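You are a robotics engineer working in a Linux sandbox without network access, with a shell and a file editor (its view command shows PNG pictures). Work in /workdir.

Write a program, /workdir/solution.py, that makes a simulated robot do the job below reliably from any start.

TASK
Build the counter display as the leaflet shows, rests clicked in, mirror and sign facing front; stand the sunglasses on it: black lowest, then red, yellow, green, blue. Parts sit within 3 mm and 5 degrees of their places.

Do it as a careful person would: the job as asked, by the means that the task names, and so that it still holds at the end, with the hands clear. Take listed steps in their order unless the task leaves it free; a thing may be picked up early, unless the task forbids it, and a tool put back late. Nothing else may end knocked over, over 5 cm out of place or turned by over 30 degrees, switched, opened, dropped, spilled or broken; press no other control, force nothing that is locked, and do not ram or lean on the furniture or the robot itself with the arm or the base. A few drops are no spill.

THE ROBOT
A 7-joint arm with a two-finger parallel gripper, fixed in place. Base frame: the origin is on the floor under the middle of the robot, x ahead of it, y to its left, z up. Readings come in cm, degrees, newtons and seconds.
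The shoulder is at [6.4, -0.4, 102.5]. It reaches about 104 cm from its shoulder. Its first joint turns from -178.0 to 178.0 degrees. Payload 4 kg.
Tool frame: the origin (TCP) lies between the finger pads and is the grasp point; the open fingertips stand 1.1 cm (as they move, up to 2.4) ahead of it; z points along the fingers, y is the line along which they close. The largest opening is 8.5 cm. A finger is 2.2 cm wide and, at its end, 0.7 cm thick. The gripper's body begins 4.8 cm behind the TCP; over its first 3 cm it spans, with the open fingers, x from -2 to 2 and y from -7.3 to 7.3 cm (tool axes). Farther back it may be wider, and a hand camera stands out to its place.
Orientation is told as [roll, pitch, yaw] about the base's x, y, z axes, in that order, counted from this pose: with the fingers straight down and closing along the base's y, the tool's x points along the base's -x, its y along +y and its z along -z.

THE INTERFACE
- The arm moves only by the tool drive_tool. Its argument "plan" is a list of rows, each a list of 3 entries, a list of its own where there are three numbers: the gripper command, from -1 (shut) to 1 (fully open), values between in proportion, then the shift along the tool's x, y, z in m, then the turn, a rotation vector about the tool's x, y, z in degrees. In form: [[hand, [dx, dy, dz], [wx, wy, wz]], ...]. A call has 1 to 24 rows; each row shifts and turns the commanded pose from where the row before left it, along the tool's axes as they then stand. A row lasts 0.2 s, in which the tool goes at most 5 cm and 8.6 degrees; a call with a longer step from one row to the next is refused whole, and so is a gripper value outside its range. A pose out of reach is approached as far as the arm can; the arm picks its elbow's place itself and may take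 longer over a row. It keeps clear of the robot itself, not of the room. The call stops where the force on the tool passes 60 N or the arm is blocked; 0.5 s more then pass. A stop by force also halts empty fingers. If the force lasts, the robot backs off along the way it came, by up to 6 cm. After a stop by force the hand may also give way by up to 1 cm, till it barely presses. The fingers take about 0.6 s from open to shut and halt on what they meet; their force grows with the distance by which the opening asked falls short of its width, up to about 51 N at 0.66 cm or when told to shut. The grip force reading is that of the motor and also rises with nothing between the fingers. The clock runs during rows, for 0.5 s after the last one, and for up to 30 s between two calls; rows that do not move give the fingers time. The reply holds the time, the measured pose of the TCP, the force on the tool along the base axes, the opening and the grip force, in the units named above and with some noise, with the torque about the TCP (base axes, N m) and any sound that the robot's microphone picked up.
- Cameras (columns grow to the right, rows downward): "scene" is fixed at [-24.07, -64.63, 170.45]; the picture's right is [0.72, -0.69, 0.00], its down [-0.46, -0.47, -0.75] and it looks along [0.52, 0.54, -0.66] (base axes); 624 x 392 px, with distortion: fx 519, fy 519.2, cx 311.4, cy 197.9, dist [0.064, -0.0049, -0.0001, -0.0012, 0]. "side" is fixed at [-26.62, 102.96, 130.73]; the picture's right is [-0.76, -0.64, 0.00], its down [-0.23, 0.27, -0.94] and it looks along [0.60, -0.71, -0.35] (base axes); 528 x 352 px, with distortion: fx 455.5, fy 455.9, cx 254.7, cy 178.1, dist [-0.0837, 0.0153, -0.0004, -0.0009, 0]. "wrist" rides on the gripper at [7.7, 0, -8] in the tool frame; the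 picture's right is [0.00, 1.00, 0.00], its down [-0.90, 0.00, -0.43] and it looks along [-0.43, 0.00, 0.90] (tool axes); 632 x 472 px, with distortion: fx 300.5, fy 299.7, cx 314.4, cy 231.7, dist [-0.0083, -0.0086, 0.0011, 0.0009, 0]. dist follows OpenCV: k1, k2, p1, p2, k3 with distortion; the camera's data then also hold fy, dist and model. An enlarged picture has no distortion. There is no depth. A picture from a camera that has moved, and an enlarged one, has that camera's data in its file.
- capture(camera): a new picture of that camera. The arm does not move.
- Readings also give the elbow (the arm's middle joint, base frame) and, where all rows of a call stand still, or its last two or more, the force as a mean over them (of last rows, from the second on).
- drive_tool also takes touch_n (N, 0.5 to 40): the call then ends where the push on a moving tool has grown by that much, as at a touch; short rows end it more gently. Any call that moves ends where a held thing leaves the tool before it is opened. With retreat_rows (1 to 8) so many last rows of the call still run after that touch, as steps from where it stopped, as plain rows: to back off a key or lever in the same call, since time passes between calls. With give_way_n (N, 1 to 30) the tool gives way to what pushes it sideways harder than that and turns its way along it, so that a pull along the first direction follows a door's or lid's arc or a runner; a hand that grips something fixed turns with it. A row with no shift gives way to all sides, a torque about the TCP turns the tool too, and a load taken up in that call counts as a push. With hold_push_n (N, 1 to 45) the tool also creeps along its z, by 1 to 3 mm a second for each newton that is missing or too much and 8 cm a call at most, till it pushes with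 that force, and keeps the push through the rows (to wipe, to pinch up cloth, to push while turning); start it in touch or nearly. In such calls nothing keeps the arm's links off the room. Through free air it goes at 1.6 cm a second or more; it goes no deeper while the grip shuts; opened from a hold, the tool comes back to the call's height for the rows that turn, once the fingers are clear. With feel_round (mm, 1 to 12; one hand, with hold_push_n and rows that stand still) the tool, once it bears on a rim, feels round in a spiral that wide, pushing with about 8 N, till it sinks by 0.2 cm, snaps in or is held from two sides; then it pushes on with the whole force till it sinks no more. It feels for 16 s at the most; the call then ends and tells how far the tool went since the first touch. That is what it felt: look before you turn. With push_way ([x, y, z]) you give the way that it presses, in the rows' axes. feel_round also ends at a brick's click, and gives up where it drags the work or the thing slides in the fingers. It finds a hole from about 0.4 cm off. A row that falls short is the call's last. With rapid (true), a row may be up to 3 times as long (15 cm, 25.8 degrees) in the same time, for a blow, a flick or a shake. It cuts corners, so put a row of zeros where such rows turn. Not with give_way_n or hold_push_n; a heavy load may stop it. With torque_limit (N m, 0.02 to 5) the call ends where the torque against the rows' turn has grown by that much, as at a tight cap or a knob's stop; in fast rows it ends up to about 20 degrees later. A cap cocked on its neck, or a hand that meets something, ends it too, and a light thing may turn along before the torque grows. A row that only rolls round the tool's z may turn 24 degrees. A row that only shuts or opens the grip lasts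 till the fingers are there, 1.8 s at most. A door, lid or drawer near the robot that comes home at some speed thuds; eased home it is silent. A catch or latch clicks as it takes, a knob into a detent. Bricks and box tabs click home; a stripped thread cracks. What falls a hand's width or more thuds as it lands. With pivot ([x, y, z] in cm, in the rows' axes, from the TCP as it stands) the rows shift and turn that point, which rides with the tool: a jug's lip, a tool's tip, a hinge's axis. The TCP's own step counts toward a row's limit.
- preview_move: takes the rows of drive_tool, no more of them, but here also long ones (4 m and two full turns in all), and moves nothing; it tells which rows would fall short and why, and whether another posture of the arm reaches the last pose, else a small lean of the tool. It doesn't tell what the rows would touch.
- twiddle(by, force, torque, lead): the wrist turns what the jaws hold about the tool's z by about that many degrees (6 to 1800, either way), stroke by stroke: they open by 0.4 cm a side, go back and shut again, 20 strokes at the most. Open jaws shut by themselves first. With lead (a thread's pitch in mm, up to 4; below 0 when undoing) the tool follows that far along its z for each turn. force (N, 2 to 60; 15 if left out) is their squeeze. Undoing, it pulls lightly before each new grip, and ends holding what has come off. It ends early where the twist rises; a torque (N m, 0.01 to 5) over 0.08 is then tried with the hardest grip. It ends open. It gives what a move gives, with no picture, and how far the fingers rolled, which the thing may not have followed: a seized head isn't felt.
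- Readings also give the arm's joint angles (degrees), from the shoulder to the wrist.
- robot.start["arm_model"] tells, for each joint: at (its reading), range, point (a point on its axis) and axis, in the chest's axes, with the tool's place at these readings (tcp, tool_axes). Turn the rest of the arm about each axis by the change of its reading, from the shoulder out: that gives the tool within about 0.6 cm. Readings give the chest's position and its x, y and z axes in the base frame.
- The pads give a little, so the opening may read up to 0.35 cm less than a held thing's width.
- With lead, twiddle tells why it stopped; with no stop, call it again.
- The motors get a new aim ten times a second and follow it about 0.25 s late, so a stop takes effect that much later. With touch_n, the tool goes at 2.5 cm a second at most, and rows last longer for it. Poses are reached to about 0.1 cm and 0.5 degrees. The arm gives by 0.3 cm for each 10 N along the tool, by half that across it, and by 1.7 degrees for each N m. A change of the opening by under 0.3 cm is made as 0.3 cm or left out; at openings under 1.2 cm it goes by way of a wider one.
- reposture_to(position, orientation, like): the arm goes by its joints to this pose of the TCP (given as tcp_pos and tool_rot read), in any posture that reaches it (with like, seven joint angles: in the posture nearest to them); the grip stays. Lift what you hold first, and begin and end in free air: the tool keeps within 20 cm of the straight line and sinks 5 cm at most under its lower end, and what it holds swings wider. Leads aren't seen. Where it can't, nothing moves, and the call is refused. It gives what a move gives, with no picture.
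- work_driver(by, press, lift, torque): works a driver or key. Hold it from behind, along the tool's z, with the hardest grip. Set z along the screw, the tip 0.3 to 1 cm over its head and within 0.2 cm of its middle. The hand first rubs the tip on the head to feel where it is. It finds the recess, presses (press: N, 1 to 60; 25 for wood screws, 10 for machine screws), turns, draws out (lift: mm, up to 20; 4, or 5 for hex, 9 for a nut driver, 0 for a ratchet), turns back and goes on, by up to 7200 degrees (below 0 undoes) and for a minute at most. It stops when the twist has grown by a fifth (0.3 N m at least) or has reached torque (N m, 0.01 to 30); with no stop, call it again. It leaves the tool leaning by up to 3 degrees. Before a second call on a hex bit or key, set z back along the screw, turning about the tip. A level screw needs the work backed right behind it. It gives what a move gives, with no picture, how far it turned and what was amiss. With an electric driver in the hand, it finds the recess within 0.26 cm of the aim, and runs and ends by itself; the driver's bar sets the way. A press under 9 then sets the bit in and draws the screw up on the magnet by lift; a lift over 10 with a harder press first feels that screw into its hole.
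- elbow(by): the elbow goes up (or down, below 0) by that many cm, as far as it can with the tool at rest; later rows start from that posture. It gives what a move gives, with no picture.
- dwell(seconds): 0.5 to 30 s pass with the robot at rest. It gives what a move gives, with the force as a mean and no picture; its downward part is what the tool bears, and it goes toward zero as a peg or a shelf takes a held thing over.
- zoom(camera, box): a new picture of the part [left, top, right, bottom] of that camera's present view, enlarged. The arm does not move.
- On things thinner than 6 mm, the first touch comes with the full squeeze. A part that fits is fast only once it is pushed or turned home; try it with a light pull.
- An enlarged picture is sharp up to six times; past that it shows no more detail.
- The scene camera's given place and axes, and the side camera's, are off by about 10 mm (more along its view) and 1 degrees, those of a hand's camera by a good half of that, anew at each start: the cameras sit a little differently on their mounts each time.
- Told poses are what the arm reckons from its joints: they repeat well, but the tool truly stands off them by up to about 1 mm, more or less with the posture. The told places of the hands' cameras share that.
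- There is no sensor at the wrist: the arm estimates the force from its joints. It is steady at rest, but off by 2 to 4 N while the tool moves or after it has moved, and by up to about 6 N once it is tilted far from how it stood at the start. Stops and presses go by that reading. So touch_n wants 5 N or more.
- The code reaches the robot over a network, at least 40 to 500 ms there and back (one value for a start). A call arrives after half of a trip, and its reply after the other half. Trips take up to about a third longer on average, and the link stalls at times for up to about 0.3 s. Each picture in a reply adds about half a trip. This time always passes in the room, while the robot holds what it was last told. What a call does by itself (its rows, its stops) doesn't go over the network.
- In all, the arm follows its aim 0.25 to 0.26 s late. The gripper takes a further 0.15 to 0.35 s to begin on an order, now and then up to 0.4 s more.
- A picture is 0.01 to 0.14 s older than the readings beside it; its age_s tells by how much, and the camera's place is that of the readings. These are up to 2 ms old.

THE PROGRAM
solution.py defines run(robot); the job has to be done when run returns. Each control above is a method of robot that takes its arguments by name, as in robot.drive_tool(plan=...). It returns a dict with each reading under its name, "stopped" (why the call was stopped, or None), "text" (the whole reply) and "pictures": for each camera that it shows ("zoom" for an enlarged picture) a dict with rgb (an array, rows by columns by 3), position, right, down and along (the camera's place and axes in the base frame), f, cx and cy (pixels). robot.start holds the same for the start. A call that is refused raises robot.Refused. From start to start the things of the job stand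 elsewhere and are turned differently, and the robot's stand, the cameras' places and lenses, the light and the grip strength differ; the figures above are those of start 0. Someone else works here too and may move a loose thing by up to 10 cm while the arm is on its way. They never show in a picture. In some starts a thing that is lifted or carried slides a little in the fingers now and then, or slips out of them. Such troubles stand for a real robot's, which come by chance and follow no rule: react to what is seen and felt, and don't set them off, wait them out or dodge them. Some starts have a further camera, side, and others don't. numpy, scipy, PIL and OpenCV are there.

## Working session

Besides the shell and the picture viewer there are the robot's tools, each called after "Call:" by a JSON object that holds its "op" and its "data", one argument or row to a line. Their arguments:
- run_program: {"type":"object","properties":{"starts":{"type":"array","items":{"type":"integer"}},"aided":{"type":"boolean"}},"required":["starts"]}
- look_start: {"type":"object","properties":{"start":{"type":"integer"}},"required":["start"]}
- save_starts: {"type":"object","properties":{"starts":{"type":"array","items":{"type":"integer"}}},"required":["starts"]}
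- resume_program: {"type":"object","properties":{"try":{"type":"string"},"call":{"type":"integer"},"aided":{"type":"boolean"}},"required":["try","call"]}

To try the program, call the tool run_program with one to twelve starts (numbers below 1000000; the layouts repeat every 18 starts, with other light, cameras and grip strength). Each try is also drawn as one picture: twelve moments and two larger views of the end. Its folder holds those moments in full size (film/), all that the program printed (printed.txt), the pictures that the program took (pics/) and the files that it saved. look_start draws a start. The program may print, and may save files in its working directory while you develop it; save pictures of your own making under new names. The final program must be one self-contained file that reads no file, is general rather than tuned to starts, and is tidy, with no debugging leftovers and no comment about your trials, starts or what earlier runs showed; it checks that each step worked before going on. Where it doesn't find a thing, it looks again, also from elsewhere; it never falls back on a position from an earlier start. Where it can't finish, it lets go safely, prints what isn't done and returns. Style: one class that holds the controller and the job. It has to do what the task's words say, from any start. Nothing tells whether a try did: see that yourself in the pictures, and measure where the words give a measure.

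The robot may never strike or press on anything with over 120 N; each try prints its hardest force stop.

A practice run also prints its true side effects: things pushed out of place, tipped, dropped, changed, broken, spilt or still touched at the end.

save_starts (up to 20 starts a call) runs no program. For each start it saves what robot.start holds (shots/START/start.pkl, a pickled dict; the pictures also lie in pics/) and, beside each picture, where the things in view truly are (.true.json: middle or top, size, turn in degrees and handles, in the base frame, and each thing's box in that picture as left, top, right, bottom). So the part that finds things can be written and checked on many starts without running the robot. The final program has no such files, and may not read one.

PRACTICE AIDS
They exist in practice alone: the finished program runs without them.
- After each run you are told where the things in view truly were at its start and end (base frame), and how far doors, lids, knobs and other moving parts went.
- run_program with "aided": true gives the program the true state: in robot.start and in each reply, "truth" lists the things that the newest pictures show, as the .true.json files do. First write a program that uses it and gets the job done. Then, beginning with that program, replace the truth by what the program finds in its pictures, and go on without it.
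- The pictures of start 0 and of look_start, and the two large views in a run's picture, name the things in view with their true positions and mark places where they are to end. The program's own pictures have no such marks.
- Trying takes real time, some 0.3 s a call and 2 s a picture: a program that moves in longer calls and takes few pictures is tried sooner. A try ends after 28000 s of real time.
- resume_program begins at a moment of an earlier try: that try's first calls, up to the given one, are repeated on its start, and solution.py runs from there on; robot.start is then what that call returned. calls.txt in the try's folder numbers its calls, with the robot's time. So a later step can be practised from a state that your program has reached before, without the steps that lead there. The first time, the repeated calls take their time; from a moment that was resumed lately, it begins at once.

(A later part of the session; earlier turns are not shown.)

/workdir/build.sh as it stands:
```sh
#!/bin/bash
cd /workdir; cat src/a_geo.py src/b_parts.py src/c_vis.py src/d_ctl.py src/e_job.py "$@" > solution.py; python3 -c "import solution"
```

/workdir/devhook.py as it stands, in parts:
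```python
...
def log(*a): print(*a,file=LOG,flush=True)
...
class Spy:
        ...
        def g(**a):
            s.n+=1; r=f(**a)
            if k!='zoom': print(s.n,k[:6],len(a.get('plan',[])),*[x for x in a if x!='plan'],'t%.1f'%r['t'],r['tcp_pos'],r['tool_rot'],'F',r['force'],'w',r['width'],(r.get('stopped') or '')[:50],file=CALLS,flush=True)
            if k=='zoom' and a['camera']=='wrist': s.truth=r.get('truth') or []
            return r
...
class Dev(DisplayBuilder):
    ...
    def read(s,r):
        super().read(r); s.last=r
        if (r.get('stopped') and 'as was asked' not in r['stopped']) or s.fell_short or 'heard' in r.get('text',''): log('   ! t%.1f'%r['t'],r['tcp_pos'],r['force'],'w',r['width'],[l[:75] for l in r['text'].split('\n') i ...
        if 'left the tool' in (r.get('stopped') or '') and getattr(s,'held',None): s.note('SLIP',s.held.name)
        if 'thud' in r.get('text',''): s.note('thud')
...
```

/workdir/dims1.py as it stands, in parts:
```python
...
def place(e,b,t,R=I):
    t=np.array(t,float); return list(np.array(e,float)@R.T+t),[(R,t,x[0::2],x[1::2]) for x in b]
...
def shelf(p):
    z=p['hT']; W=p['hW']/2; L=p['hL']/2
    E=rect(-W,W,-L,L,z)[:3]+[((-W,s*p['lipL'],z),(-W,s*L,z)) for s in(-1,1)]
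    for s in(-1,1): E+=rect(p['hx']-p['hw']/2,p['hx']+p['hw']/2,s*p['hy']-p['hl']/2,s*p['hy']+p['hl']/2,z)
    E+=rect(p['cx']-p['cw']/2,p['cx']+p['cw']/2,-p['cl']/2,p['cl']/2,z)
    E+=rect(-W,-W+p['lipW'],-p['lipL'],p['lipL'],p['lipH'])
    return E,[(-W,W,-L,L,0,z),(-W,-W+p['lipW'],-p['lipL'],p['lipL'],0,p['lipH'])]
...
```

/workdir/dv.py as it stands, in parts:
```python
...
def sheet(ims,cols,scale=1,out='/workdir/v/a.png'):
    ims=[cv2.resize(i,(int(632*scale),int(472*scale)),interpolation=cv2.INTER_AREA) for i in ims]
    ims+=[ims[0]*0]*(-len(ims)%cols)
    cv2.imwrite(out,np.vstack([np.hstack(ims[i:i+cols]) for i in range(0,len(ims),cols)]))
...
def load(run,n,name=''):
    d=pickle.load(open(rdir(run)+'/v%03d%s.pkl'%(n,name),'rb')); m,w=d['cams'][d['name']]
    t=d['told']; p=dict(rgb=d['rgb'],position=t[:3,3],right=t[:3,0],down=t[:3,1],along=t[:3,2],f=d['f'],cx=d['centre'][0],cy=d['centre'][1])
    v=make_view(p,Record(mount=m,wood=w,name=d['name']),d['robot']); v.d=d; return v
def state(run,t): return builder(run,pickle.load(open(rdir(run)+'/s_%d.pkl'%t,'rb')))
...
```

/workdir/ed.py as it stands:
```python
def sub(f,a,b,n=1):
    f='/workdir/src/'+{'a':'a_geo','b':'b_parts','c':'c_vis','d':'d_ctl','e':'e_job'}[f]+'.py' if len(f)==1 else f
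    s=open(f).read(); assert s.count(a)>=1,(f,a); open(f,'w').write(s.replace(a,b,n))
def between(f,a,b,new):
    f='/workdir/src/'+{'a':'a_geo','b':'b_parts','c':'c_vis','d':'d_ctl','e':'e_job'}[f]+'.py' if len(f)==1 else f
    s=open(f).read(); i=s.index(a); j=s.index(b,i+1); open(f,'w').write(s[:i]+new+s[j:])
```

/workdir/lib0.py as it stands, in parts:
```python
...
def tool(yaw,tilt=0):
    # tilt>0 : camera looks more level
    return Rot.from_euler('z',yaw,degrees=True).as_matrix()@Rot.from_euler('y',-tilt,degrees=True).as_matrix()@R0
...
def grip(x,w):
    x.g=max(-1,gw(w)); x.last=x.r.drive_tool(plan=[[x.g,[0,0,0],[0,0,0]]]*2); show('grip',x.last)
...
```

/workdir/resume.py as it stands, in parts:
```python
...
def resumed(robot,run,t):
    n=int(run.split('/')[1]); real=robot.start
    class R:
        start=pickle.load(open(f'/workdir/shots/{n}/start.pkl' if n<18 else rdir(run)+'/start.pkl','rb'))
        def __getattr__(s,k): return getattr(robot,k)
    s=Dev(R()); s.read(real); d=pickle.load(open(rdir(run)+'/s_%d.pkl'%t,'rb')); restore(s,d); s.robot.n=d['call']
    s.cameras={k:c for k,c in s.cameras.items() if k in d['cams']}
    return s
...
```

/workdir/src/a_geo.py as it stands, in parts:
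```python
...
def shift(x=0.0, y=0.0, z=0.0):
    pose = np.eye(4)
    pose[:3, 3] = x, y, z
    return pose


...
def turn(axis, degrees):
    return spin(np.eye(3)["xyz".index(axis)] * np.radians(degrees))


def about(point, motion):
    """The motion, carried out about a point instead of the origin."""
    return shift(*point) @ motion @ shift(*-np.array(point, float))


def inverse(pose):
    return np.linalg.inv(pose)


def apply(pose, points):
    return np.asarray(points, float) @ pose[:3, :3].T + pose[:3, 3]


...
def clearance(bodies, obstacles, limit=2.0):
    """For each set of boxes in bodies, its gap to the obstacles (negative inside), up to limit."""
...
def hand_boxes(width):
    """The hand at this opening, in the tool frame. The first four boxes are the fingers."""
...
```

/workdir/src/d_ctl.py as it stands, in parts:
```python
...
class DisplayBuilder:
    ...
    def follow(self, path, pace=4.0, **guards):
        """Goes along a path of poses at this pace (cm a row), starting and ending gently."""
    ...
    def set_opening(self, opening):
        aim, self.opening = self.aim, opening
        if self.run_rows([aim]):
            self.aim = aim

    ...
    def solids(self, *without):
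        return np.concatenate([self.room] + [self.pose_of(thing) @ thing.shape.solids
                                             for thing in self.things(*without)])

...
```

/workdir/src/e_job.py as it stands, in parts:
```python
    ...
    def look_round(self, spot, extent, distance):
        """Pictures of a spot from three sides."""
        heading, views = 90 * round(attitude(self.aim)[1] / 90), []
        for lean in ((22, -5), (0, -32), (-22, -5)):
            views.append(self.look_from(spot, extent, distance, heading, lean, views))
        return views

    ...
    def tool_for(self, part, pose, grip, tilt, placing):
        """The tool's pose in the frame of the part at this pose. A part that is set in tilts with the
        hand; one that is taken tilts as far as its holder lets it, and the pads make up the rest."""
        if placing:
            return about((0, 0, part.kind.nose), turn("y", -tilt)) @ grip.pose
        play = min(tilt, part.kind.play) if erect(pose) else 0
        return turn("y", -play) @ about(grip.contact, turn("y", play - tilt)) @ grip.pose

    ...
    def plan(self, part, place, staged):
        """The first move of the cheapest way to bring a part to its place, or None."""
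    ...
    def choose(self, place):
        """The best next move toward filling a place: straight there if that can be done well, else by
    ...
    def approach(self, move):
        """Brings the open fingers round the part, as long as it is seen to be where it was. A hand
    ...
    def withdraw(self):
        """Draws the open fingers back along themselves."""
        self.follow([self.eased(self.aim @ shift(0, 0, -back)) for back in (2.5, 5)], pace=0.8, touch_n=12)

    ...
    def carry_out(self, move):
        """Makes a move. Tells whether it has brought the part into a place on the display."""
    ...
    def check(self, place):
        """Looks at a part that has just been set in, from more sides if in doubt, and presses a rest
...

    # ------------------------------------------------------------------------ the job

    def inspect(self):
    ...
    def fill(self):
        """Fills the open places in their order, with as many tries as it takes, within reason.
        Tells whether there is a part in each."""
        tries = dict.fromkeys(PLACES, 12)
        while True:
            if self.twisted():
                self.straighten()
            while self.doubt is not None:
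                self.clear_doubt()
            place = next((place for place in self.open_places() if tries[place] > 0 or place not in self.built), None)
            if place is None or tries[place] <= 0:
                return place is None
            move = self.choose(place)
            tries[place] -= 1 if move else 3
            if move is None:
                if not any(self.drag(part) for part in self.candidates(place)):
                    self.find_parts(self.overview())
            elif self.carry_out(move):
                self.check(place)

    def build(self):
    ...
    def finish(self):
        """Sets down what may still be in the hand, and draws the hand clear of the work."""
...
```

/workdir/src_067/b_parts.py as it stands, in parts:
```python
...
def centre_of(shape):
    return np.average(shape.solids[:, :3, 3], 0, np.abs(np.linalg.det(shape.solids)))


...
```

```bash
cd /workdir && for s in 86 88 83; do echo == $s; grep "^tray\|^camera" runs/067_start$s/log.txt | cut -c1-200; awk '/MOVE .*glasses 0/{f=1} /MOVE .*glasses 3/{f=0} f' runs/067_start$s/log.txt | grep -v "^   v[0-9]\|   far \|   ! " | cut -c1-150; done
```

```text
== 86
camera scene True 0.73 1627 [-0.44 -0.33 -0.04 | -0.2 0.3 0.0] [4.91 0.03 0.37]
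camera side True 0.74 1239 [-0.76 0.01 -0.43 | -0.5 -0.1 0.5] [ 4.92 -0.04  0.34]
tray [50.24 12.48 74.90 | 0.0 0.0 -0.0] base [0.07 -0.01 0.00 | 0.0 0.0 0.1] mount [-0.42 0.40 -0.63 | -0.1 0.2 -0.1] wood [4.82 0.02 0.33] True
MOVE t726 c468 glasses 0 from [2.73 -25.24 -0.05 | -0.1 3.6 -0.3] grip 1.3 [ 0.25 -3.6   3.75] dir [ 0.  0. -1.] cam [-0. -1.  0.] tilts 2 3 cost 0.0 
   seen glasses True 0.63/0.24 475 [0.11 0.16 0.02 | 0.1 -0.6 0.0] 
   picked True w 1.29 F [ 0.  -0.6 -1.6]
   disp True 0.69 1001 [0.04 0.00 0.01 | 0.0 0.0 0.0]
   held True 0.56/0.43 0.56/0.34 493  [0.00 0.11 0.09 | 1.2 -0.5 0.2] 
   disp True 0.75 661 [0.00 0.01 0.01 | 0.0 0.0 -0.0]
   held True 0.55/0.33 0.57/0.38 536  [0.00 0.06 0.04 | 0.5 -0.2 -0.1] 
   lowered left -0.07 F [-0.9 -3.   5.5] lat [-0.01 -0.02]
   disp True 0.75 991 [0.01 0.02 0.01 | 0.0 0.0 0.1]
   seated False 0.58/0.40 751 [0.07 -0.29 0.06 | -0.4 0.7 -0.7] 
   seated True 0.58/0.33 1533 [0.01 -0.21 -0.04 | 0.1 1.2 -0.8] 
MOVE t802 c508 glasses 1 from [-15.21 -25.15 0.04 | 0.1 3.4 -0.2] grip 1.3 [ 0.25 -3.6   3.75] dir [ 0.  0. -1.] cam [-0. -1.  0.] tilts 2 3 cost 0.0 
   seen glasses True 0.66/0.34 473 [0.01 0.02 0.01 | 0.0 0.5 -0.1] 
   picked True w 1.29 F [ 0.4  0.4 -2.3]
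   disp True 0.68 1409 [0.03 -0.02 -0.07 | 0.0 0.0 -0.1]
   held True 0.60/0.45 0.62/0.47 505  [0.01 0.02 0.06 | 0.6 0.3 -0.7] 
   disp True 0.68 1037 [-0.01 -0.01 0.03 | 0.0 0.0 -0.0]
   held True 0.59/0.39 0.60/0.41 541  [0.05 0.00 0.01 | -0.0 -0.4 0.0] 
   lowered left -0.05 F [ 1.1 -0.4  4. ] lat [-0.04 -0.04]
   disp True 0.71 1349 [0.00 0.03 0.01 | 0.0 0.0 -0.0]
   seated True 0.64/0.45 748 [0.08 -0.14 0.03 | -0.3 0.8 -0.2] 
MOVE t839 c531 glasses 2 from [8.71 -25.28 0.04 | 0.1 3.7 0.1] grip 1.3 [ 0.25 -3.6   3.75] dir [ 0.  0. -1.] cam [-0. -1.  0.] tilts 2 3 cost 0.0 
   seen glasses True 0.64/0.32 477 [0.10 0.14 0.02 | 0.1 -0.2 -0.5] 
   picked True w 1.31 F [ 1.1  0.  -2.5]
   disp True 0.67 1814 [-0.04 -0.02 -0.02 | 0.0 0.0 0.0]
   held True 0.60/0.49 0.62/0.49 495  [0.03 0.08 0.07 | 0.7 -0.8 0.1] 
   disp True 0.65 1349 [0.02 -0.01 -0.00 | 0.0 0.0 0.1]
   held True 0.60/0.48 0.60/0.48 550  [0.00 0.00 0.01 | -0.1 -0.2 0.0] 
   lowered left -0.05 F [-0.4  0.7  5.4] lat [-0.01  0.08]
   disp True 0.69 1781 [0.02 0.03 -0.00 | 0.0 0.0 -0.1]
   seated True 0.65/0.48 774 [0.12 -0.04 0.01 | -0.3 0.2 -0.5] 
== 88
camera scene True 0.78 1377 [0.14 -0.91 0.94 | -0.3 0.6 0.3] [ 4.88 -0.02  0.36]
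camera side True 0.76 1320 [-0.32 -0.32 -0.23 | -0.2 0.4 0.3] [ 4.95 -0.01  0.38]
tray [60.32 12.52 74.88 | 0.0 0.0 -0.1] base [0.06 -0.01 0.01 | 0.0 0.0 0.0] mount [0.07 -0.39 0.46 | 0.6 -0.0 -0.7] wood [ 4.95 -0.02  0.34] True
MOVE t657 c422 glasses 0 from [2.72 -25.17 -0.04 | -0.0 4.0 -0.3] grip 1.3 [ 0.25 -3.6   3.75] dir [ 0.  0. -1.] cam [-0. -1.  0.] tilts 2 3 cost 0.0 
   seen glasses True 0.61/0.29 450 [0.20 0.08 0.01 | 0.0 -0.2 0.0] 
   picked True w 1.33 F [ 0.5 -0.1  0.7]
   disp True 0.64 1102 [-0.01 0.03 -0.05 | 0.0 0.0 0.2]
   held True 0.56/0.29 0.57/0.34 663  [0.22 0.08 0.04 | 0.6 -1.7 -0.2] 
   disp True 0.68 744 [0.03 -0.06 -0.01 | 0.0 0.0 -0.1]
   held True 0.57/0.29 0.56/0.27 732  [0.05 0.05 0.02 | 0.3 -0.3 -0.1] 
   lowered left -0.04 F [-0.1  0.1  1.6] lat [ 0.03 -0.01]
   disp True 0.71 1041 [-0.04 0.03 -0.01 | 0.0 0.0 0.1]
   seated True 0.59/0.40 765 [0.01 -0.26 -0.01 | -0.2 1.7 -0.3] 
MOVE t693 c447 glasses 1 from [-15.26 -25.16 0.06 | 0.0 3.7 -0.3] grip 1.3 [ 0.25 -3.6   3.75] dir [ 0.  0. -1.] cam [-0. -1.  0.] tilts 2 3 cost 0.0 
   seen glasses True 0.65/0.39 449 [0.08 -0.02 0.03 | 0.0 1.4 -0.0] 
   picked True w 1.29 F [ 1.2  0.5 -0.2]
   disp True 0.63 1585 [0.02 0.02 -0.01 | 0.0 0.0 -0.0]
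   held True 0.61/0.41 0.61/0.41 637  [0.17 0.01 -0.00 | 0.0 -0.2 -1.3] 
   disp True 0.64 1205 [-0.02 -0.05 -0.01 | 0.0 0.0 -0.1]
   held True 0.60/0.34 0.60/0.37 707  [0.01 0.02 0.02 | 0.2 -0.4 0.1] 
   lowered left 0.02 F [-0.3  1.9  6.2] lat [-0.01 -0.06]
   disp True 0.67 1441 [-0.01 0.03 -0.00 | 0.0 0.0 0.1]
   seated True 0.63/0.42 757 [-0.07 -0.09 0.02 | 0.1 3.1 -0.1] 
MOVE t727 c472 glasses 2 from [8.73 -25.20 0.01 | 0.1 3.6 -0.3] grip 1.3 [ 0.25 -3.6   3.75] dir [ 0.  0. -1.] cam [-0. -1.  0.] tilts 2 3 cost 0.0 
   seen glasses True 0.65/0.34 448 [0.12 0.05 0.03 | 0.0 1.1 -0.2] 
   picked True w 1.29 F [1.4 0.7 0.2]
   disp True 0.63 1995 [0.05 0.02 0.07 | 0.0 0.0 0.0]
   held True 0.59/0.37 0.59/0.35 635  [0.24 0.10 0.07 | 0.8 -1.2 -0.2] 
   disp True 0.25 1606 [-0.04 -0.05 -0.01 | 0.0 0.0 -0.0]
   held True 0.59/0.39 0.58/0.37 684  [-0.05 -0.05 -0.01 | -0.3 -0.1 -0.1] 
   lowered left -0.03 F [-0.4  0.6  5.4] lat [0.05 0.03]
   disp True 0.64 1905 [0.02 0.01 -0.01 | 0.0 0.0 -0.0]
   seated True 0.66/0.43 763 [0.07 -0.07 0.01 | -0.4 0.8 -0.6] 
== 83
camera scene True 0.75 1638 [-0.18 -1.20 2.51 | -0.1 0.4 1.0] [ 4.92 -0.02  0.38]
camera side True 0.74 1010 [-0.38 -0.01 0.42 | -0.3 -0.0 -0.1] [4.87 0.02 0.4 ]
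tray [50.16 2.45 74.90 | 0.0 0.0 -0.0] base [0.07 -0.00 0.01 | 0.0 0.0 -0.0] mount [-0.19 0.06 0.14 | 0.2 0.2 -0.2] wood [ 4.83 -0.04  0.36] True
MOVE t789 c440 glasses 0 from [2.73 -25.24 0.04 | -0.1 4.4 -0.7] grip 1.3 [ 0.25 -3.6   3.75] dir [ 0.  0. -1.] cam [-0. -1.  0.] tilts 2 3 cost 0.0 
   seen glasses True 0.61/0.22 473 [0.09 0.00 -0.00 | -0.1 -0.8 0.3] 
   picked True w 1.27 F [ 0.4  0.7 -0.6]
   disp True 0.71 980 [0.03 -0.02 -0.02 | 0.0 0.0 0.0]
   held True 0.60/0.43 0.60/0.44 565  [0.05 0.03 -0.02 | -0.2 -0.7 -0.3] 
   disp True 0.74 708 [0.01 -0.03 -0.00 | 0.0 0.0 -0.1]
   held True 0.55/0.37 0.56/0.35 632  [-0.01 0.00 0.00 | -0.0 0.4 -0.1] 
   lowered left 0.14 F [-0.6 -1.5  0.5] lat [-0.   -0.04]
   disp True 0.75 1002 [-0.01 -0.01 -0.02 | 0.0 0.0 -0.1]
   seated True 0.61/0.39 863 [0.01 0.04 0.05 | 0.1 1.7 0.0] 
MOVE t831 c465 glasses 1 from [-15.26 -25.25 0.12 | 0.1 4.4 -0.3] grip 1.3 [ 0.25 -3.6   3.75] dir [ 0.  0. -1.] cam [-0. -1.  0.] tilts 2 3 cost 0.0 
   seen glasses True 0.66/0.35 476 [0.02 -0.05 -0.00 | -0.0 0.2 0.0] 
   picked True w 1.27 F [-0.6  0.8  1.4]
   disp True 0.70 1420 [-0.00 0.04 0.03 | 0.0 0.0 0.1]
   held True 0.61/0.42 0.62/0.48 592  [-0.03 -0.02 -0.06 | -0.7 0.9 -1.2] 
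   disp True 0.68 1107 [0.02 0.02 -0.01 | 0.0 0.0 -0.1]
   held True 0.61/0.43 0.62/0.43 656  [0.03 0.02 -0.03 | -0.4 -0.1 0.0] 
   lowered left 0.23 F [-1.9 -0.9  0. ] lat [-0.01  0.  ]
   disp True 0.71 1442 [-0.00 -0.02 -0.01 | 0.0 0.0 0.0]
   seated True 0.63/0.46 844 [0.02 0.15 0.03 | 0.2 1.7 0.2] 
MOVE t871 c490 glasses 2 from [8.74 -25.19 0.06 | 0.1 4.0 -0.6] grip 1.3 [ 0.25 -3.6   3.75] dir [ 0.  0. -1.] cam [-0. -1.  0.] tilts 2 3 cost 0.0 
   seen glasses True 0.63/0.35 475 [-0.06 -0.03 -0.01 | -0.1 1.0 0.2] 
   picked True w 1.27 F [ 1.3  1.1 -0.2]
   disp True 0.68 1851 [-0.01 0.01 0.04 | 0.0 0.0 0.1]
   held True 0.61/0.49 0.62/0.50 604  [0.09 0.02 -0.05 | -0.3 -0.7 -0.8] 
   disp True 0.65 1431 [0.01 0.01 0.01 | 0.0 0.0 -0.0]
   held True 0.62/0.50 0.63/0.50 670  [0.02 0.06 0.00 | 0.2 -0.2 0.0] 
   lowered left 0.06 F [ 1.3 -1.3  2.3] lat [ 0.06 -0.06]
   disp True 0.68 1792 [-0.03 -0.03 -0.02 | 0.0 0.0 -0.0]
   seated True 0.65/0.49 874 [0.06 -0.02 0.00 | 0.0 0.8 -0.6] 
```

```bash
cd /workdir && python - <<'EOT'
exec(open('ed.py').read())
sub('e','''    # ------------------------------------------------------------------------ the job
''','''    def centre(self, place):
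        """Slides sunglasses that stand a little to one side into the middle of their shelf."""
        part, seat = self.built[place], self.seat(place)
        aside = apply(inverse(seat) @ part.pose, centre_of(part.shape))[1]
        move = self.plan(part, place, False) if abs(aside) > 0.16 else None
        if move and move.grip.final and self.approach(move):
            self.set_opening(0.0)
            self.follow([shift(*-aside * seat[:3, 1]) @ self.aim], pace=0.3)
            self.set_opening(move.grip.width + move.grip.play)
            self.withdraw()
            self.check(place)

    # ------------------------------------------------------------------------ the job
''')
sub('e','''            elif self.carry_out(move):
                self.check(place)
''','''            elif self.carry_out(move) and self.check(place) and place[0] == "glasses":
                self.centre(place)
''')
EOT
ls runs/067_start88/s_*; tail -30 runs/067_start88/log.txt | grep "v[0-9]\|MOVE"; grep MOVE runs/067_start88/log.txt | tail -2 | cut -c1-200
cat > e1.py <<'EOT'
@guarded
def run(robot):
    s=resumed(robot,'067/88',T0)
    s.fill()
    for k in (4,3,0,1):
        p=('glasses',k); log('CENTRE',k); s.look_round(s.seat(p)[:3,3],(3,9,4),22); s.check(p)
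        if k>2: s.built[p].pose=shift(0,-0.12)@s.built[p].pose
        log('aside',apply(inverse(s.seat(p))@s.built[p].pose,centre_of(s.built[p].shape)))
        s.centre(p)
    s.finish()
EOT
T=$(ls runs/067_start88/s_* | sed 's/.*s_//;s/.pkl//' | sort -n | tail -1); sed -i "s/T0/$T/" e1.py; ./build.sh devhook.py resume.py e1.py; rm -f log.txt moves.txt
```

```text
runs/067_start88/s_128.pkl
runs/067_start88/s_160.pkl
runs/067_start88/s_199.pkl
runs/067_start88/s_232.pkl
runs/067_start88/s_256.pkl
runs/067_start88/s_301.pkl
runs/067_start88/s_336.pkl
runs/067_start88/s_374.pkl
runs/067_start88/s_410.pkl
runs/067_start88/s_449.pkl
runs/067_start88/s_491.pkl
runs/067_start88/s_530.pkl
runs/067_start88/s_572.pkl
runs/067_start88/s_608.pkl
runs/067_start88/s_657.pkl
runs/067_start88/s_693.pkl
runs/067_start88/s_727.pkl
runs/067_start88/s_765.pkl
runs/067_start88/s_802.pkl
runs/067_start88/s_94.pkl
   v92 t822 c532 q [  21   43   17   53  -11   77 -101] w 0.44
   v93 t833 c540 q [  22   42   17   52  -10   80 -101] w 1.29
   v94 t838 c544 q [ -2  26  11  61 -27  93 -81] w 1.29
   v95 t840 c546 q [  32    7    7   89    9   65 -117] w 1.29
   v96 t843 c548 q [  43   39    7   44   19  102 -122] w 1.29
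   v97 t843 c549 q [  43   39    7   44   19  102 -122] w 1.29
MOVE t765 c497 glasses 3 from [-9.29 -25.17 0.00 | 0.0 3.9 -0.3] grip 1.3 [ 0.25 -3.6   3.75] dir [ 0.  0. -1.] cam [-0. -1.  0.] tilts 2 3 cost 0.0 
MOVE t802 c520 glasses 4 from [-3.28 -25.19 -0.02 | -0.0 3.5 -0.3] grip 0.4 [-0.23  3.    4.52] dir [ 0.  0. -1.] cam [-0. -1.  0.] tilts 2 7 cost 9.1 
```

Call:
{"op": "resume_program", "data": {
  "try": "067_start88",
  "call": 520
}}

```text
start 88: the program ran to its end; ended at 1567 s after 220 calls; force stops 0; side effects: none; picture: runs/068_start88/film.png
truly, at the start (base frame, cm): stepped side middle [60.1, 26.2, 84.3], turned -90.0 degrees; stepped side middle [60.1, -1.2, 84.3], turned -90.0 degrees; display shelf middle [44.8, 40.5, 75.6], turned -90.0 degrees; black display sunglasses middle [63.1, -12.7, 77.3], turned -90.0 degrees; display shelf middle [50.8, 40.5, 75.6], turned -90.0 degrees; red display sunglasses middle [45.1, -12.7, 77.3], turned -90.0 degrees; display shelf middle [56.8, 40.5, 75.6], turned -90.0 degrees; yellow display sunglasses middle [69.1, -12.7, 77.3], turned -90.0 degrees; display shelf middle [62.8, 40.5, 75.6], turned -90.0 degrees; green display sunglasses middle [51.1, -12.7, 77.3], turned -90.0 degrees; display shelf middle [68.8, 40.5, 75.6], turned -90.0 degrees; blue display sunglasses middle [57.1, -12.7, 77.3], turned -90.0 degrees; display mirror middle [74.8, -16.0, 80.5], turned -90.0 degrees; name sign middle [74.8, 40.5, 76.7], turned -90.0 degrees; nose rest middle [45.3, -25.5, 77.6], turned -90.0 degrees; nose rest middle [51.3, -25.5, 77.6], turned -90.0 degrees
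truly, at the end (base frame, cm): stepped side middle [61.2, 20.8, 84.7], turned -90.0 degrees; stepped side middle [61.2, 4.4, 84.7], turned -90.0 degrees; display shelf middle [50.6, 12.6, 78.8], turned -90.0 degrees; black display sunglasses middle [50.1, 12.3, 81.4], turned -90.0 degrees; display shelf middle [55.4, 12.6, 81.6], turned -90.0 degrees; red display sunglasses middle [54.9, 12.4, 84.2], turned -90.0 degrees; display shelf middle [60.2, 12.6, 84.4], turned -90.0 degrees; yellow display sunglasses middle [59.8, 12.5, 87.0], turned -90.0 degrees; display shelf middle [65.0, 12.6, 87.2], turned -90.0 degrees; green display sunglasses middle [64.6, 12.4, 89.8], turned -89.0 degrees; display shelf middle [69.8, 12.6, 90.0], turned -90.0 degrees; blue display sunglasses middle [67.5, 12.8, 88.8], turned -90.0 degrees; display mirror middle [73.1, 12.5, 95.8], turned -90.0 degrees; name sign middle [47.1, 12.5, 77.1], turned -90.0 degrees; nose rest middle [50.5, 12.6, 80.8], turned -90.0 degrees; nose rest middle [55.3, 12.6, 83.6], turned -90.0 degrees
'glasses',k); log('CENTRE',k); s.look_round(s.seat(p)[:3,3],(3,9,4),22); s.check(p)
                                                                                ~~~~~~~^^^
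  File "solution.py", line 2113, in check
    part = self.built[place]
           ~~~~~~~~~~^^^^^^^
KeyError: ('glasses', 4)

notes unseated glasses 4 None t835 | unseated glasses 4 None t846 | lost glasses t863 | lost glasses t959 | unseated glasses 3 None t1035 | unseated glasses 3 None t1035 | unseated glasses 3 None t1050 | lost glasses glasses t1067 | lost glasses t1207 | nomove glasses 4 t1335 | lost glasses t1365 | nomove glasses 4 t1403 | drag glasses False t1403 | nomove glasses 4 t1461 | drag glasses False t1461 | nomove glasses 4 t1509 | drag glasses False t1509 real 1378
```

```bash
cd /workdir && grep -v "^   v[0-9]\|   far \|disp" runs/068_start88/log.txt | cut -c1-160
```

```text
MOVE t803 c520 glasses 4 from [-3.28 -25.19 -0.02 | -0.0 3.5 -0.3] grip 0.4 [-0.23  3.    4.52] dir [ 0.  0. -1.] cam [-0. -1.  0.] tilts 2 7 cost 9.1 
   seen glasses True 0.65/0.24 408 [0.26 0.01 0.03 | 0.1 -0.4 0.2] 
   picked True w 0.44 F [ 0.5 -0.7  1.2]
   held True 0.63/0.37 0.63/0.38 493  [0.01 -0.08 0.03 | -0.5 -0.2 -1.8] 
   held True 0.59/0.33 0.59/0.34 515  [0.02 0.03 -0.01 | 0.1 -0.1 -0.1] 
   lowered left 0.01 F [ 0.2 -0.6  3.1] lat [-0.04  0.08]
   seated None 0.04/0.01 653 [0.17 0.03 1.50 | -0.3 -0.1 -0.1] 
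   seated None 0.20/0.09 1448 [-0.81 0.06 -1.29 | -0.0 -19.1 2.0] 
   TRAY True 0.29 9111 [0.02 0.01 0.06 | 0.0 0.0 0.0]
  search glasses blue  v10 33s None  hunch[11.46 2.08 7.76 | 89.7 -63.8 -90.3]
STOCK False 3 v10
  stock glasses blue None 
  search glasses blue close v13 70s None  hunch[12.09 -0.39 4.91 | 132.0 -86.6 -140.3]
   TRAY True 0.32 21026 [0.02 -0.01 0.01 | 0.0 0.0 0.0]
  search glasses blue  v19 122s None  hunch[4.61 0.14 11.77 | -18.5 -60.4 -167.1]
STOCK False 9 v19
  stock glasses blue None 
  search glasses blue close v22 38s None  hunch[4.58 -0.40 11.90 | -0.6 -61.3 174.6]
   seated True 0.73/0.56 155 [0.08 -0.02 0.00 | 0.0 0.2 -0.2] 
   seated True 0.66/0.59 510 [0.05 -0.08 0.07 | -0.0 -0.3 -0.1] 
   seated True 0.56/0.20 448 [0.09 0.09 0.03 | 0.0 0.6 -0.3] 
   seated True 0.62/0.42 470 [-0.03 -0.19 -0.07 | -0.8 2.1 0.1] 
   seated True 0.65/0.38 499 [0.08 -0.07 -0.08 | -0.3 0.3 0.0] 
   seated None 0.20/0.12 520 [-0.22 -0.04 0.02 | 0.2 -0.3 0.2] 
   seated None 0.10/0.09 753 [0.01 0.15 0.08 | -0.2 -0.9 1.3] 
   seated None 0.26/0.18 1047 [-0.60 0.26 -2.74 | 9.3 6.7 4.8] 
   TRAY True 0.31 9175 [0.01 -0.01 -0.04 | 0.0 0.0 0.0]
  search glasses green  v32 46s None  hunch[5.32 -0.73 13.68 | -164.8 -81.3 158.6]
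  search glasses blue  v32 44s None  hunch[5.75 -0.68 8.21 | 21.3 -48.8 151.6]
STOCK False 3 v32
  stock glasses green None 
  stock glasses blue None 
  search glasses green close v35 44s [5.40 -0.16 13.02 | -2.1 -72.4 0.1]  hunch[5.40 -0.16 13.02 | -2.1 -72.4 0.1]
  search glasses blue close v38 77s None  hunch[4.71 0.55 11.61 | -6.5 -58.5 -180.0]
   TRAY True 0.63 21186 [-0.01 0.00 0.01 | 0.0 0.0 -0.0]
  search glasses blue  v44 122s None  hunch[4.93 0.69 11.26 | 4.7 -52.4 169.4]
STOCK False 9 v44
  stock glasses blue None 
  search glasses blue close v47 66s None  hunch[4.82 0.65 11.44 | -2.2 -55.3 175.0]
   seated True 0.74/0.63 156 [0.09 0.00 -0.04 | 0.0 0.2 -0.1] 
   seated True 0.67/0.60 508 [0.09 -0.08 0.04 | -0.1 -0.2 -0.1] 
   seated True 0.57/0.26 444 [0.13 -0.21 -0.01 | 0.3 0.2 -0.2] 
   seated True 0.62/0.46 475 [0.10 -0.10 0.01 | -0.1 0.7 -0.1] 
   seated True 0.65/0.41 502 [0.08 -0.01 -0.03 | 0.2 0.6 -0.5] 
MOVE t1283 c648 glasses 3 from [5.38 -0.17 13.03 | -2.4 -72.1 0.2] grip 1.05 [ 0.28 -5.69  3.87] dir [ 0.    0.96 -0.27] cam [-0. -0. -1.] tilts 0 3 cost 41.4 
   seen glasses True 0.53/0.50 589 [-0.02 -0.12 0.01 | 0.3 0.0 0.1] 
   picked True w 0.99 F [ 1.7 -0.1  0.1]
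   held True 0.52/0.38 0.56/0.43 475  [0.11 0.05 0.07 | 0.1 -0.3 -0.6] 
   held True 0.50/0.36 0.54/0.41 559  [-0.06 0.20 0.09 | -0.3 -0.1 -0.2] 
   lowered left 0.03 F [-0.9 -1.2  4.1] lat [ 0.01 -0.07]
   seated True 0.56/0.45 607 [0.08 -0.09 0.04 | -0.5 0.6 -0.6] 
NO MOVE ('glasses', 4)
   TRAY True 0.66 11850 [-0.00 0.04 0.04 | 0.0 0.0 -0.0]
  search glasses blue  v60 75s None  hunch[5.74 -0.49 12.46 | 16.0 -43.6 144.3]
STOCK False 6 v60
  stock glasses blue None 
  search glasses blue close v63 41s [10.70 0.45 2.16 | -0.4 -89.5 1.4]  hunch[10.70 0.45 2.16 | -0.4 -89.5 1.4]
NO MOVE ('glasses', 4)
DRAG glasses False None calls 693 693
   TRAY True 0.64 11955 [-0.00 0.00 -0.00 | 0.0 0.0 0.0]
STOCK True 6 v69
NO MOVE ('glasses', 4)
DRAG glasses False None calls 706 706
   TRAY True 0.65 11971 [0.00 -0.00 -0.01 | 0.0 0.0 -0.0]
STOCK True 6 v75
NO MOVE ('glasses', 4)
DRAG glasses False None calls 720 720
   TRAY True 0.65 11982 [-0.01 0.00 0.01 | 0.0 0.0 0.0]
STOCK True 6 v81
CENTRE 4
Traceback (most recent call last):
  File "solution.py", line 2319, in run
    try: _run(robot)
         ~~~~^^^^^^^
  File "solution.py", line 2364, in run
    p=('glasses',k); log('CENTRE',k); s.look_round(s.seat(p)[:3,3],(3,9,4),22); s.check(p)
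                                                                                ~~~~~~~^^^
  File "solution.py", line 2113, in check
    part = self.built[place]
           ~~~~~~~~~~^^^^^^^
KeyError: ('glasses', 4)
```

```bash
cd /workdir && head -22 runs/068_start88/moves.txt | cut -c1-150; echo; awk '$1>=521 && $1<=541' runs/067_start88/moves.txt | cut -c1-150; grep -A16 "MOVE t802" runs/067_start88/log.txt | grep "seen\|held\|lower\|seated\|disp"; head -20 runs/068_start88/log.txt | grep disp; cat dv.py | head -40
```

```text
521 drive_ 11 t806.2 [57.02, -9.62, 86.96] [1.6, 0.0, 85.5] F [2.4, 0.4, 1.3] w 1.97 
523 drive_ 8 touch_n t809.7 [57.11, -9.63, 81.53] [1.3, 0.4, 85.4] F [1.6, -0.2, 2.4] w 1.97 
524 drive_ 2 t810.8 [57.15, -9.59, 81.54] [0.8, 0.0, 85.4] F [1.6, -0.3, 2.4] w 1.97 
525 drive_ 2 t811.9 [57.14, -9.6, 81.53] [1.2, -0.3, 85.4] F [1.8, -0.7, 2.4] w 1.97 
526 drive_ 2 t813.4 [57.1, -9.61, 81.51] [1.2, -0.3, 85.4] F [2.4, -0.7, 2.4] w 0.44 
527 drive_ 3 touch_n t814.7 [57.12, -9.64, 82.11] [1.2, -0.3, 85.4] F [2.0, -1.4, 2.0] w 0.44 
528 drive_ 5 touch_n t816.4 [57.17, -9.64, 84.13] [1.2, -0.3, 85.4] F [0.5, -0.7, 1.2] w 0.44 
529 drive_ 14 t819.9 [68.2, 15.63, 100.84] [-6.7, -1.1, 86.1] F [1.0, 0.0, 1.2] w 0.44 
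533 drive_ 3 t823.2 [68.22, 15.55, 99.29] [-7.1, -1.3, 87.4] F [0.5, 0.3, 0.7] w 0.44 
537 drive_ 2 touch_n t826.3 [68.22, 15.56, 99.05] [-6.9, -1.2, 87.8] F [0.5, -0.1, 1.3] w 0.44 
538 drive_ 2 t827.4 [68.21, 15.56, 99.17] [-6.9, -1.2, 87.8] F [0.3, 0.0, 1.0] w 0.44 
539 drive_ 10 touch_n t830.7 [68.15, 15.66, 96.75] [-6.9, -0.9, 87.2] F [0.5, -0.6, 4.1] w 0.44 stopped in row 10: the force on the tool changed b
540 drive_ 2 t832.2 [68.15, 15.66, 96.75] [-6.9, -0.9, 87.2] F [0.6, -0.2, 3.5] w 1.29 
541 drive_ 8 touch_n t835.2 [67.53, 15.65, 101.76] [-6.9, -0.9, 87.2] F [0.8, 0.4, 2.0] w 1.29 
545 drive_ 6 t840.8 [68.24, 12.0, 107.51] [-5.2, -22.0, 90.2] F [0.6, 1.1, 1.0] w 1.29 
547 drive_ 8 t843.5 [62.03, 17.52, 104.61] [-31.6, -0.1, 90.3] F [1.3, 0.4, 0.6] w 1.29 
549 drive_ 8 t846.3 [66.95, 22.25, 103.61] [-10.2, 22.0, 89.4] F [0.4, 0.2, 1.7] w 1.29 
553 drive_ 4 t854.5 [67.0, 22.24, 108.62] [-12.0, 21.2, 88.8] F [0.4, 0.7, 0.7] w 1.29 
554 drive_ 9 t857.1 [65.31, 7.26, 99.94] [-10.2, -21.9, 90.1] F [1.6, -0.6, 2.3] w 1.29 
556 drive_ 8 t859.9 [56.85, 16.36, 96.92] [-32.0, -0.1, 90.2] F [0.5, -0.7, 1.5] w 1.29 
558 drive_ 8 t862.8 [65.24, 24.71, 97.09] [-10.1, 22.0, 89.8] F [0.5, 0.6, -0.2] w 1.29 
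560 drive_ 10 t895.8 [65.04, 13.29, 98.61] [-15.2, -21.9, 90.1] F [0.8, -1.2, 1.7] w 1.29 

521 drive_ 11 t807.2 [57.02, -9.56, 87.0] [1.7, 0.1, 85.1] F [2.0, 0.2, 1.9] w 1.97 
523 drive_ 8 touch_n t810.7 [57.12, -9.6, 81.53] [1.0, 0.2, 85.6] F [1.6, -0.2, 3.5] w 1.97 
524 drive_ 2 t812.2 [57.13, -9.6, 81.54] [1.0, 0.2, 85.6] F [1.6, -0.1, 3.3] w 0.44 
525 drive_ 3 touch_n t813.5 [57.12, -9.6, 82.12] [1.0, 0.2, 85.6] F [1.2, -0.2, 1.5] w 0.44 
526 drive_ 5 touch_n t815.2 [57.09, -9.65, 84.18] [1.0, 0.2, 85.6] F [1.9, 0.2, 0.9] w 0.44 
527 drive_ 14 t818.7 [68.22, 15.54, 101.06] [-7.0, -0.7, 85.7] F [0.7, 0.8, -0.1] w 0.44 
531 drive_ 3 t822.1 [68.2, 15.54, 99.28] [-7.5, -1.2, 87.5] F [1.2, 0.0, 2.4] w 0.44 
535 drive_ 2 touch_n t825.1 [68.16, 15.65, 99.17] [-7.8, -0.9, 87.5] F [0.2, -0.4, 2.4] w 0.44 
536 drive_ 10 touch_n t827.8 [68.14, 15.6, 96.78] [-7.5, -0.5, 87.5] F [-0.5, -0.9, 6.1] w 0.44 
537 drive_ 2 t828.9 [68.15, 15.61, 96.78] [-7.6, -0.5, 87.5] F [0.2, -1.3, 4.6] w 0.44 
538 drive_ 2 t830.4 [68.15, 15.6, 96.65] [-7.6, -0.6, 87.5] F [0.6, -1.1, 3.6] w 1.29 
539 drive_ 8 touch_n t833.4 [67.54, 15.55, 101.57] [-7.6, -0.5, 87.5] F [2.5, -0.8, 0.6] w 1.29 
   seen glasses True 0.64/0.21 409 [0.26 0.03 0.03 | 0.0 -0.4 0.1] 
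   disp True 0.63 2181 [-0.02 0.01 -0.06 | 0.0 0.0 -0.0]
   held True 0.63/0.36 0.63/0.33 492  [-0.01 -0.11 0.03 | -0.6 0.2 -1.6] 
   disp True 0.65 2106 [0.02 -0.00 -0.01 | 0.0 0.0 0.0]
   held True 0.61/0.32 0.61/0.33 509  [-0.02 0.02 -0.02 | 0.2 0.5 -0.1] 
   lowered left 0.01 F [-0.7 -0.5  3.7] lat [-0.01  0.  ]
   disp True 0.63 2271 [-0.01 0.00 0.00 | 0.0 0.0 -0.0]
   disp True 0.64 2175 [-0.03 0.00 -0.07 | 0.0 0.0 -0.0]
   disp True 0.64 2109 [0.02 0.01 -0.01 | 0.0 0.0 0.0]
   disp True 0.20 2201 [-0.03 0.01 -0.00 | 0.0 0.0 -0.0]
"""dev helpers"""
import pickle,sys,json,glob
exec(''.join(open('/workdir/src/'+f).read() for f in ('a_geo.py','b_parts.py','c_vis.py','d_ctl.py','e_job.py')))
np.set_printoptions(precision=2,suppress=True,linewidth=170)
MODELS={k:v.shape for k,v in KINDS.items()}
MID=[(50.1,7.5),(55,12.5),(50,2.5),(60,17.5),(50,12.5),(60,12.5),(60,22.5),(45,17.5),(60,7.5),(60,12.5),(55,12.5),(50,2.5),(50,2.5),(65,7.5),(50,12.5),(55,12.5),(60,12.5),(60,17.5)]
def P6(T): return '[%.2f %.2f %.2f | %.1f %.1f %.1f]'%(*T[:3,3],*Rotation.from_matrix(T[:3,:3]).as_euler('xyz',degrees=True))
def sheet(ims,cols,scale=1,out='/workdir/v/a.png'):
    ims=[cv2.resize(i,(int(632*scale),int(472*scale)),interpolation=cv2.INTER_AREA) for i in ims]
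    ims+=[ims[0]*0]*(-len(ims)%cols)
    cv2.imwrite(out,np.vstack([np.hstack(ims[i:i+cols]) for i in range(0,len(ims),cols)]))
def rdir(run): return glob.glob('/workdir/runs/%s'%run.replace('/','_start'))[0]
def restore(s,d):
    s.tray.pose,s.base.pose,s.room,s.opening=d['tray'],d['base'],d['room'],d['opening']
    for c in [s.wrist,*s.cameras.values()]:
        if c.name in d['cams']: c.mount,c.wood=d['cams'][c.name]
    s.built={}; s.held=None
    pool,s.parts=s.parts,[]
    for (n,c,pose,place,h),k in zip(d['parts'],d['clicked']):
        p=[q for q in pool if (q.name,q.colour)==(n,c) and all(q is not o for o in s.parts)][0]; s.parts.append(p)
        p.pose,p.place,p.clicked=pose,place,k
        if place: s.built[place]=p
        p.handled=pose is None
        if h: s.held=p; p.pose=inverse(d['tool'])@pose
    return s
def builder(run,d):
    n=int(run.split('/')[1]); f=f'/workdir/shots/{n}/start.pkl'
    s=DisplayBuilder(Record(start=pickle.load(open(f if glob.glob(f) else '/workdir/shots/0/start.pkl','rb')))); s.tool=s.aim=d['tool']; s.width=d['width']
    return restore(s,d)
def load(run,n,name=''):
    d=pickle.load(open(rdir(run)+'/v%03d%s.pkl'%(n,name),'rb')); m,w=d['cams'][d['name']]
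    t=d['told']; p=dict(rgb=d['rgb'],position=t[:3,3],right=t[:3,0],down=t[:3,1],along=t[:3,2],f=d['f'],cx=d['centre'][0],cy=d['centre'][1])
    v=make_view(p,Record(mount=m,wood=w,name=d['name']),d['robot']); v.d=d; return v
def state(run,t): return builder(run,pickle.load(open(rdir(run)+'/s_%d.pkl'%t,'rb')))
def draw(v,s,things=None,im=None,col=(255,0,255)):
    im=v.rgb[:,:,::-1].copy() if im is None else im
    for t in things or s.things(s.tray):
        P,_=edge_samples(v,t.shape,s.pose_of(t),s.solids(),4)
        for q in project(v,apply(s.pose_of(t),P))[0]: cv2.circle(im,tuple(int(round(a*16)) for a in q),9,col,-1,cv2.LINE_AA,4)
    return im
```

```bash
cd /workdir && cat > t48.py <<'EOT'
exec(open('dv.py').read())
ims=[load('068/88',n,c).rgb[:,:,::-1] for n,c in ((3,''),(3,'side'),(3,'scene'),(4,''),(4,'side'),(4,'scene'))]
sheet(ims,3,.7)
EOT
python t48.py
```

```text
(no output)
```

View /workdir/v/a.png

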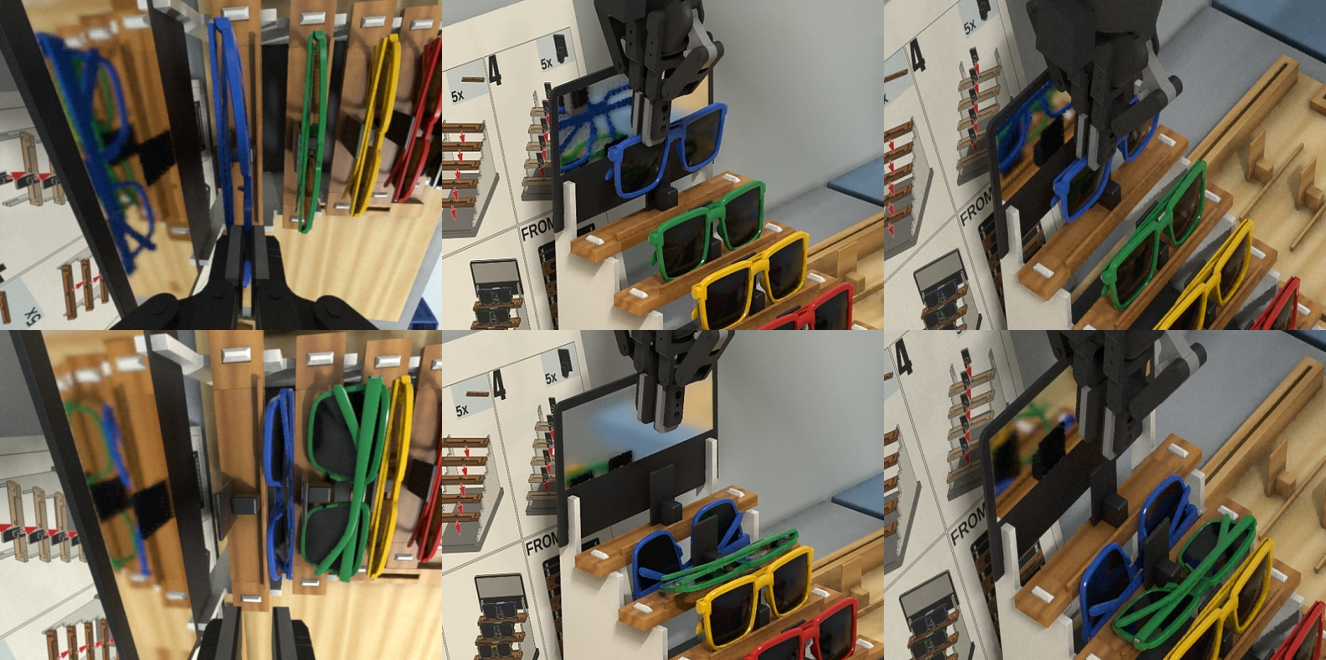

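```bash
cd /workdir && cat > t49.py <<'EOT'
exec(open('dv.py').read())
s=state('067/88',802); m=s.choose(('glasses',4)); p=m.part; g=m.grip
seat=s.seat(m.place); tool=seat@s.tool_for(p,seat,g,m.place_tilt,True)
pose=seat@turn('y',-m.place_tilt); contact=apply(pose,g.contact); push=apply(seat@shift(.2),g.contact)-contact
print(push, clearance(tool[None,None]@hand_boxes(1.29),s.solids(p),1), centre_of(p.shape))
P=np.array([shift(*push[:2],0)@about(contact,turn('y',-l))@tool for l in range(15)])
print(clearance(P[:,None]@hand_boxes(1.29),s.solids(p),1))
for a in (-3,0,3): print(a,clearance(P[:,None]@hand_boxes(1.29),seat@turn('y',a)@p.shape.solids,1))
EOT
python t49.py
```

```text
[ 0.75 -0.    0.06] [0] [-0.04  0.    2.7 ]
[0 0 0 0 0 0 0 0 0 0 0 0 0 0 0]
-3 [0 0 0 0 0 0 0 0 0 0 0 0 0 0 0]
0 [0 0 0 0 0 0 0 0 0 0 0 0 0 0 0]
3 [0 0 0 0 0 0 0 0 0 0 0 0 0 0 0]
```

```bash
cd /workdir && grep -n -A22 "^def clearance" src/a_geo.py; grep -n "clearance(\|gaps(" src/*.py | grep -E ", [0-9]\)" ; sed -i 's/,1))/,1.))/g; s/(p),1),/(p),1.),/' t49.py; python t49.py
```

```text
93:def clearance(bodies, obstacles, limit=2.0):
94-    """For each set of boxes in bodies, its gap to the obstacles (negative inside), up to limit."""
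95-    gaps = np.full(len(bodies), limit)
96-    centre, extent = bodies[..., :3, 3], np.abs(bodies[..., :3, :3]).sum(-1)
97-    middle, size = obstacles[:, :3, 3], np.abs(obstacles[:, :3, :3]).sum(-1)
98-    low, high = (centre - extent).min((0, 1)) - limit, (centre + extent).max((0, 1)) + limit
99-    near = ((middle + size > low) & (middle - size < high)).all(1)
100-    obstacles, middle, size = obstacles[near], middle[near], size[near]
101-    apart = np.abs(centre[:, :, None] - middle) - extent[:, :, None] - size
102-    body, piece, other = np.nonzero((apart < limit).all(-1))
103-    if len(body):
104-        a, b = bodies[body, piece, :3].swapaxes(1, 2), obstacles[other, :3].swapaxes(1, 2)
105-        crossed = np.cross(a[:, :3, None], b[:, None, :3]).reshape(-1, 9, 3)
106-        axes = np.concatenate([a[:, :3], b[:, :3], crossed], 1)
107-        axes /= np.maximum(np.linalg.norm(axes, axis=2, keepdims=True), 1e-9)
108-        spans = np.abs(axes @ np.concatenate([a[:, :3], b[:, :3]], 1).swapaxes(1, 2)).sum(2)
109-        gap = np.abs((axes * (a[:, 3] - b[:, 3])[:, None]).sum(2)) - spans
110-        np.minimum.at(gaps, body, np.where(spans > 1e-3, gap, -np.inf).max(1))
111-    return gaps
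112-
113-
114-def first_hit(starts, ends, solids, skin=0.03):
115-    """For straight lines, the share of each that lies before the first of the solid boxes."""
src/e_job.py:10:        merit = np.minimum(self.posture(poses)[0], 1) + self.gaps(poses, 3)
src/e_job.py:447:                fingers, rest = (clearance(body, obstacles, 0.8).reshape(-1, 4).min(1)
src/e_job.py:825:        goal = max(choices, key=lambda pose: self.gaps([shift(0, 0, 3) @ pose])[0])
[ 0.75 -0.    0.06] [0.62] [-0.04  0.    2.7 ]
[-0.04  0.09  0.22  0.36  0.42  0.42  0.43  0.43  0.43  0.44  0.44  0.44  0.44  0.44  0.45]
-3 [-0.14 -0.14 -0.15 -0.15 -0.16 -0.17 -0.17 -0.18 -0.19 -0.19 -0.2  -0.21 -0.22 -0.22 -0.23]
0 [ 0.07  0.07  0.07  0.06  0.05  0.05  0.04  0.03  0.02  0.02  0.01  0.   -0.01 -0.02 -0.02]
3 [0.12 0.13 0.15 0.16 0.17 0.18 0.19 0.21 0.22 0.23 0.22 0.21 0.2  0.19 0.18]
```

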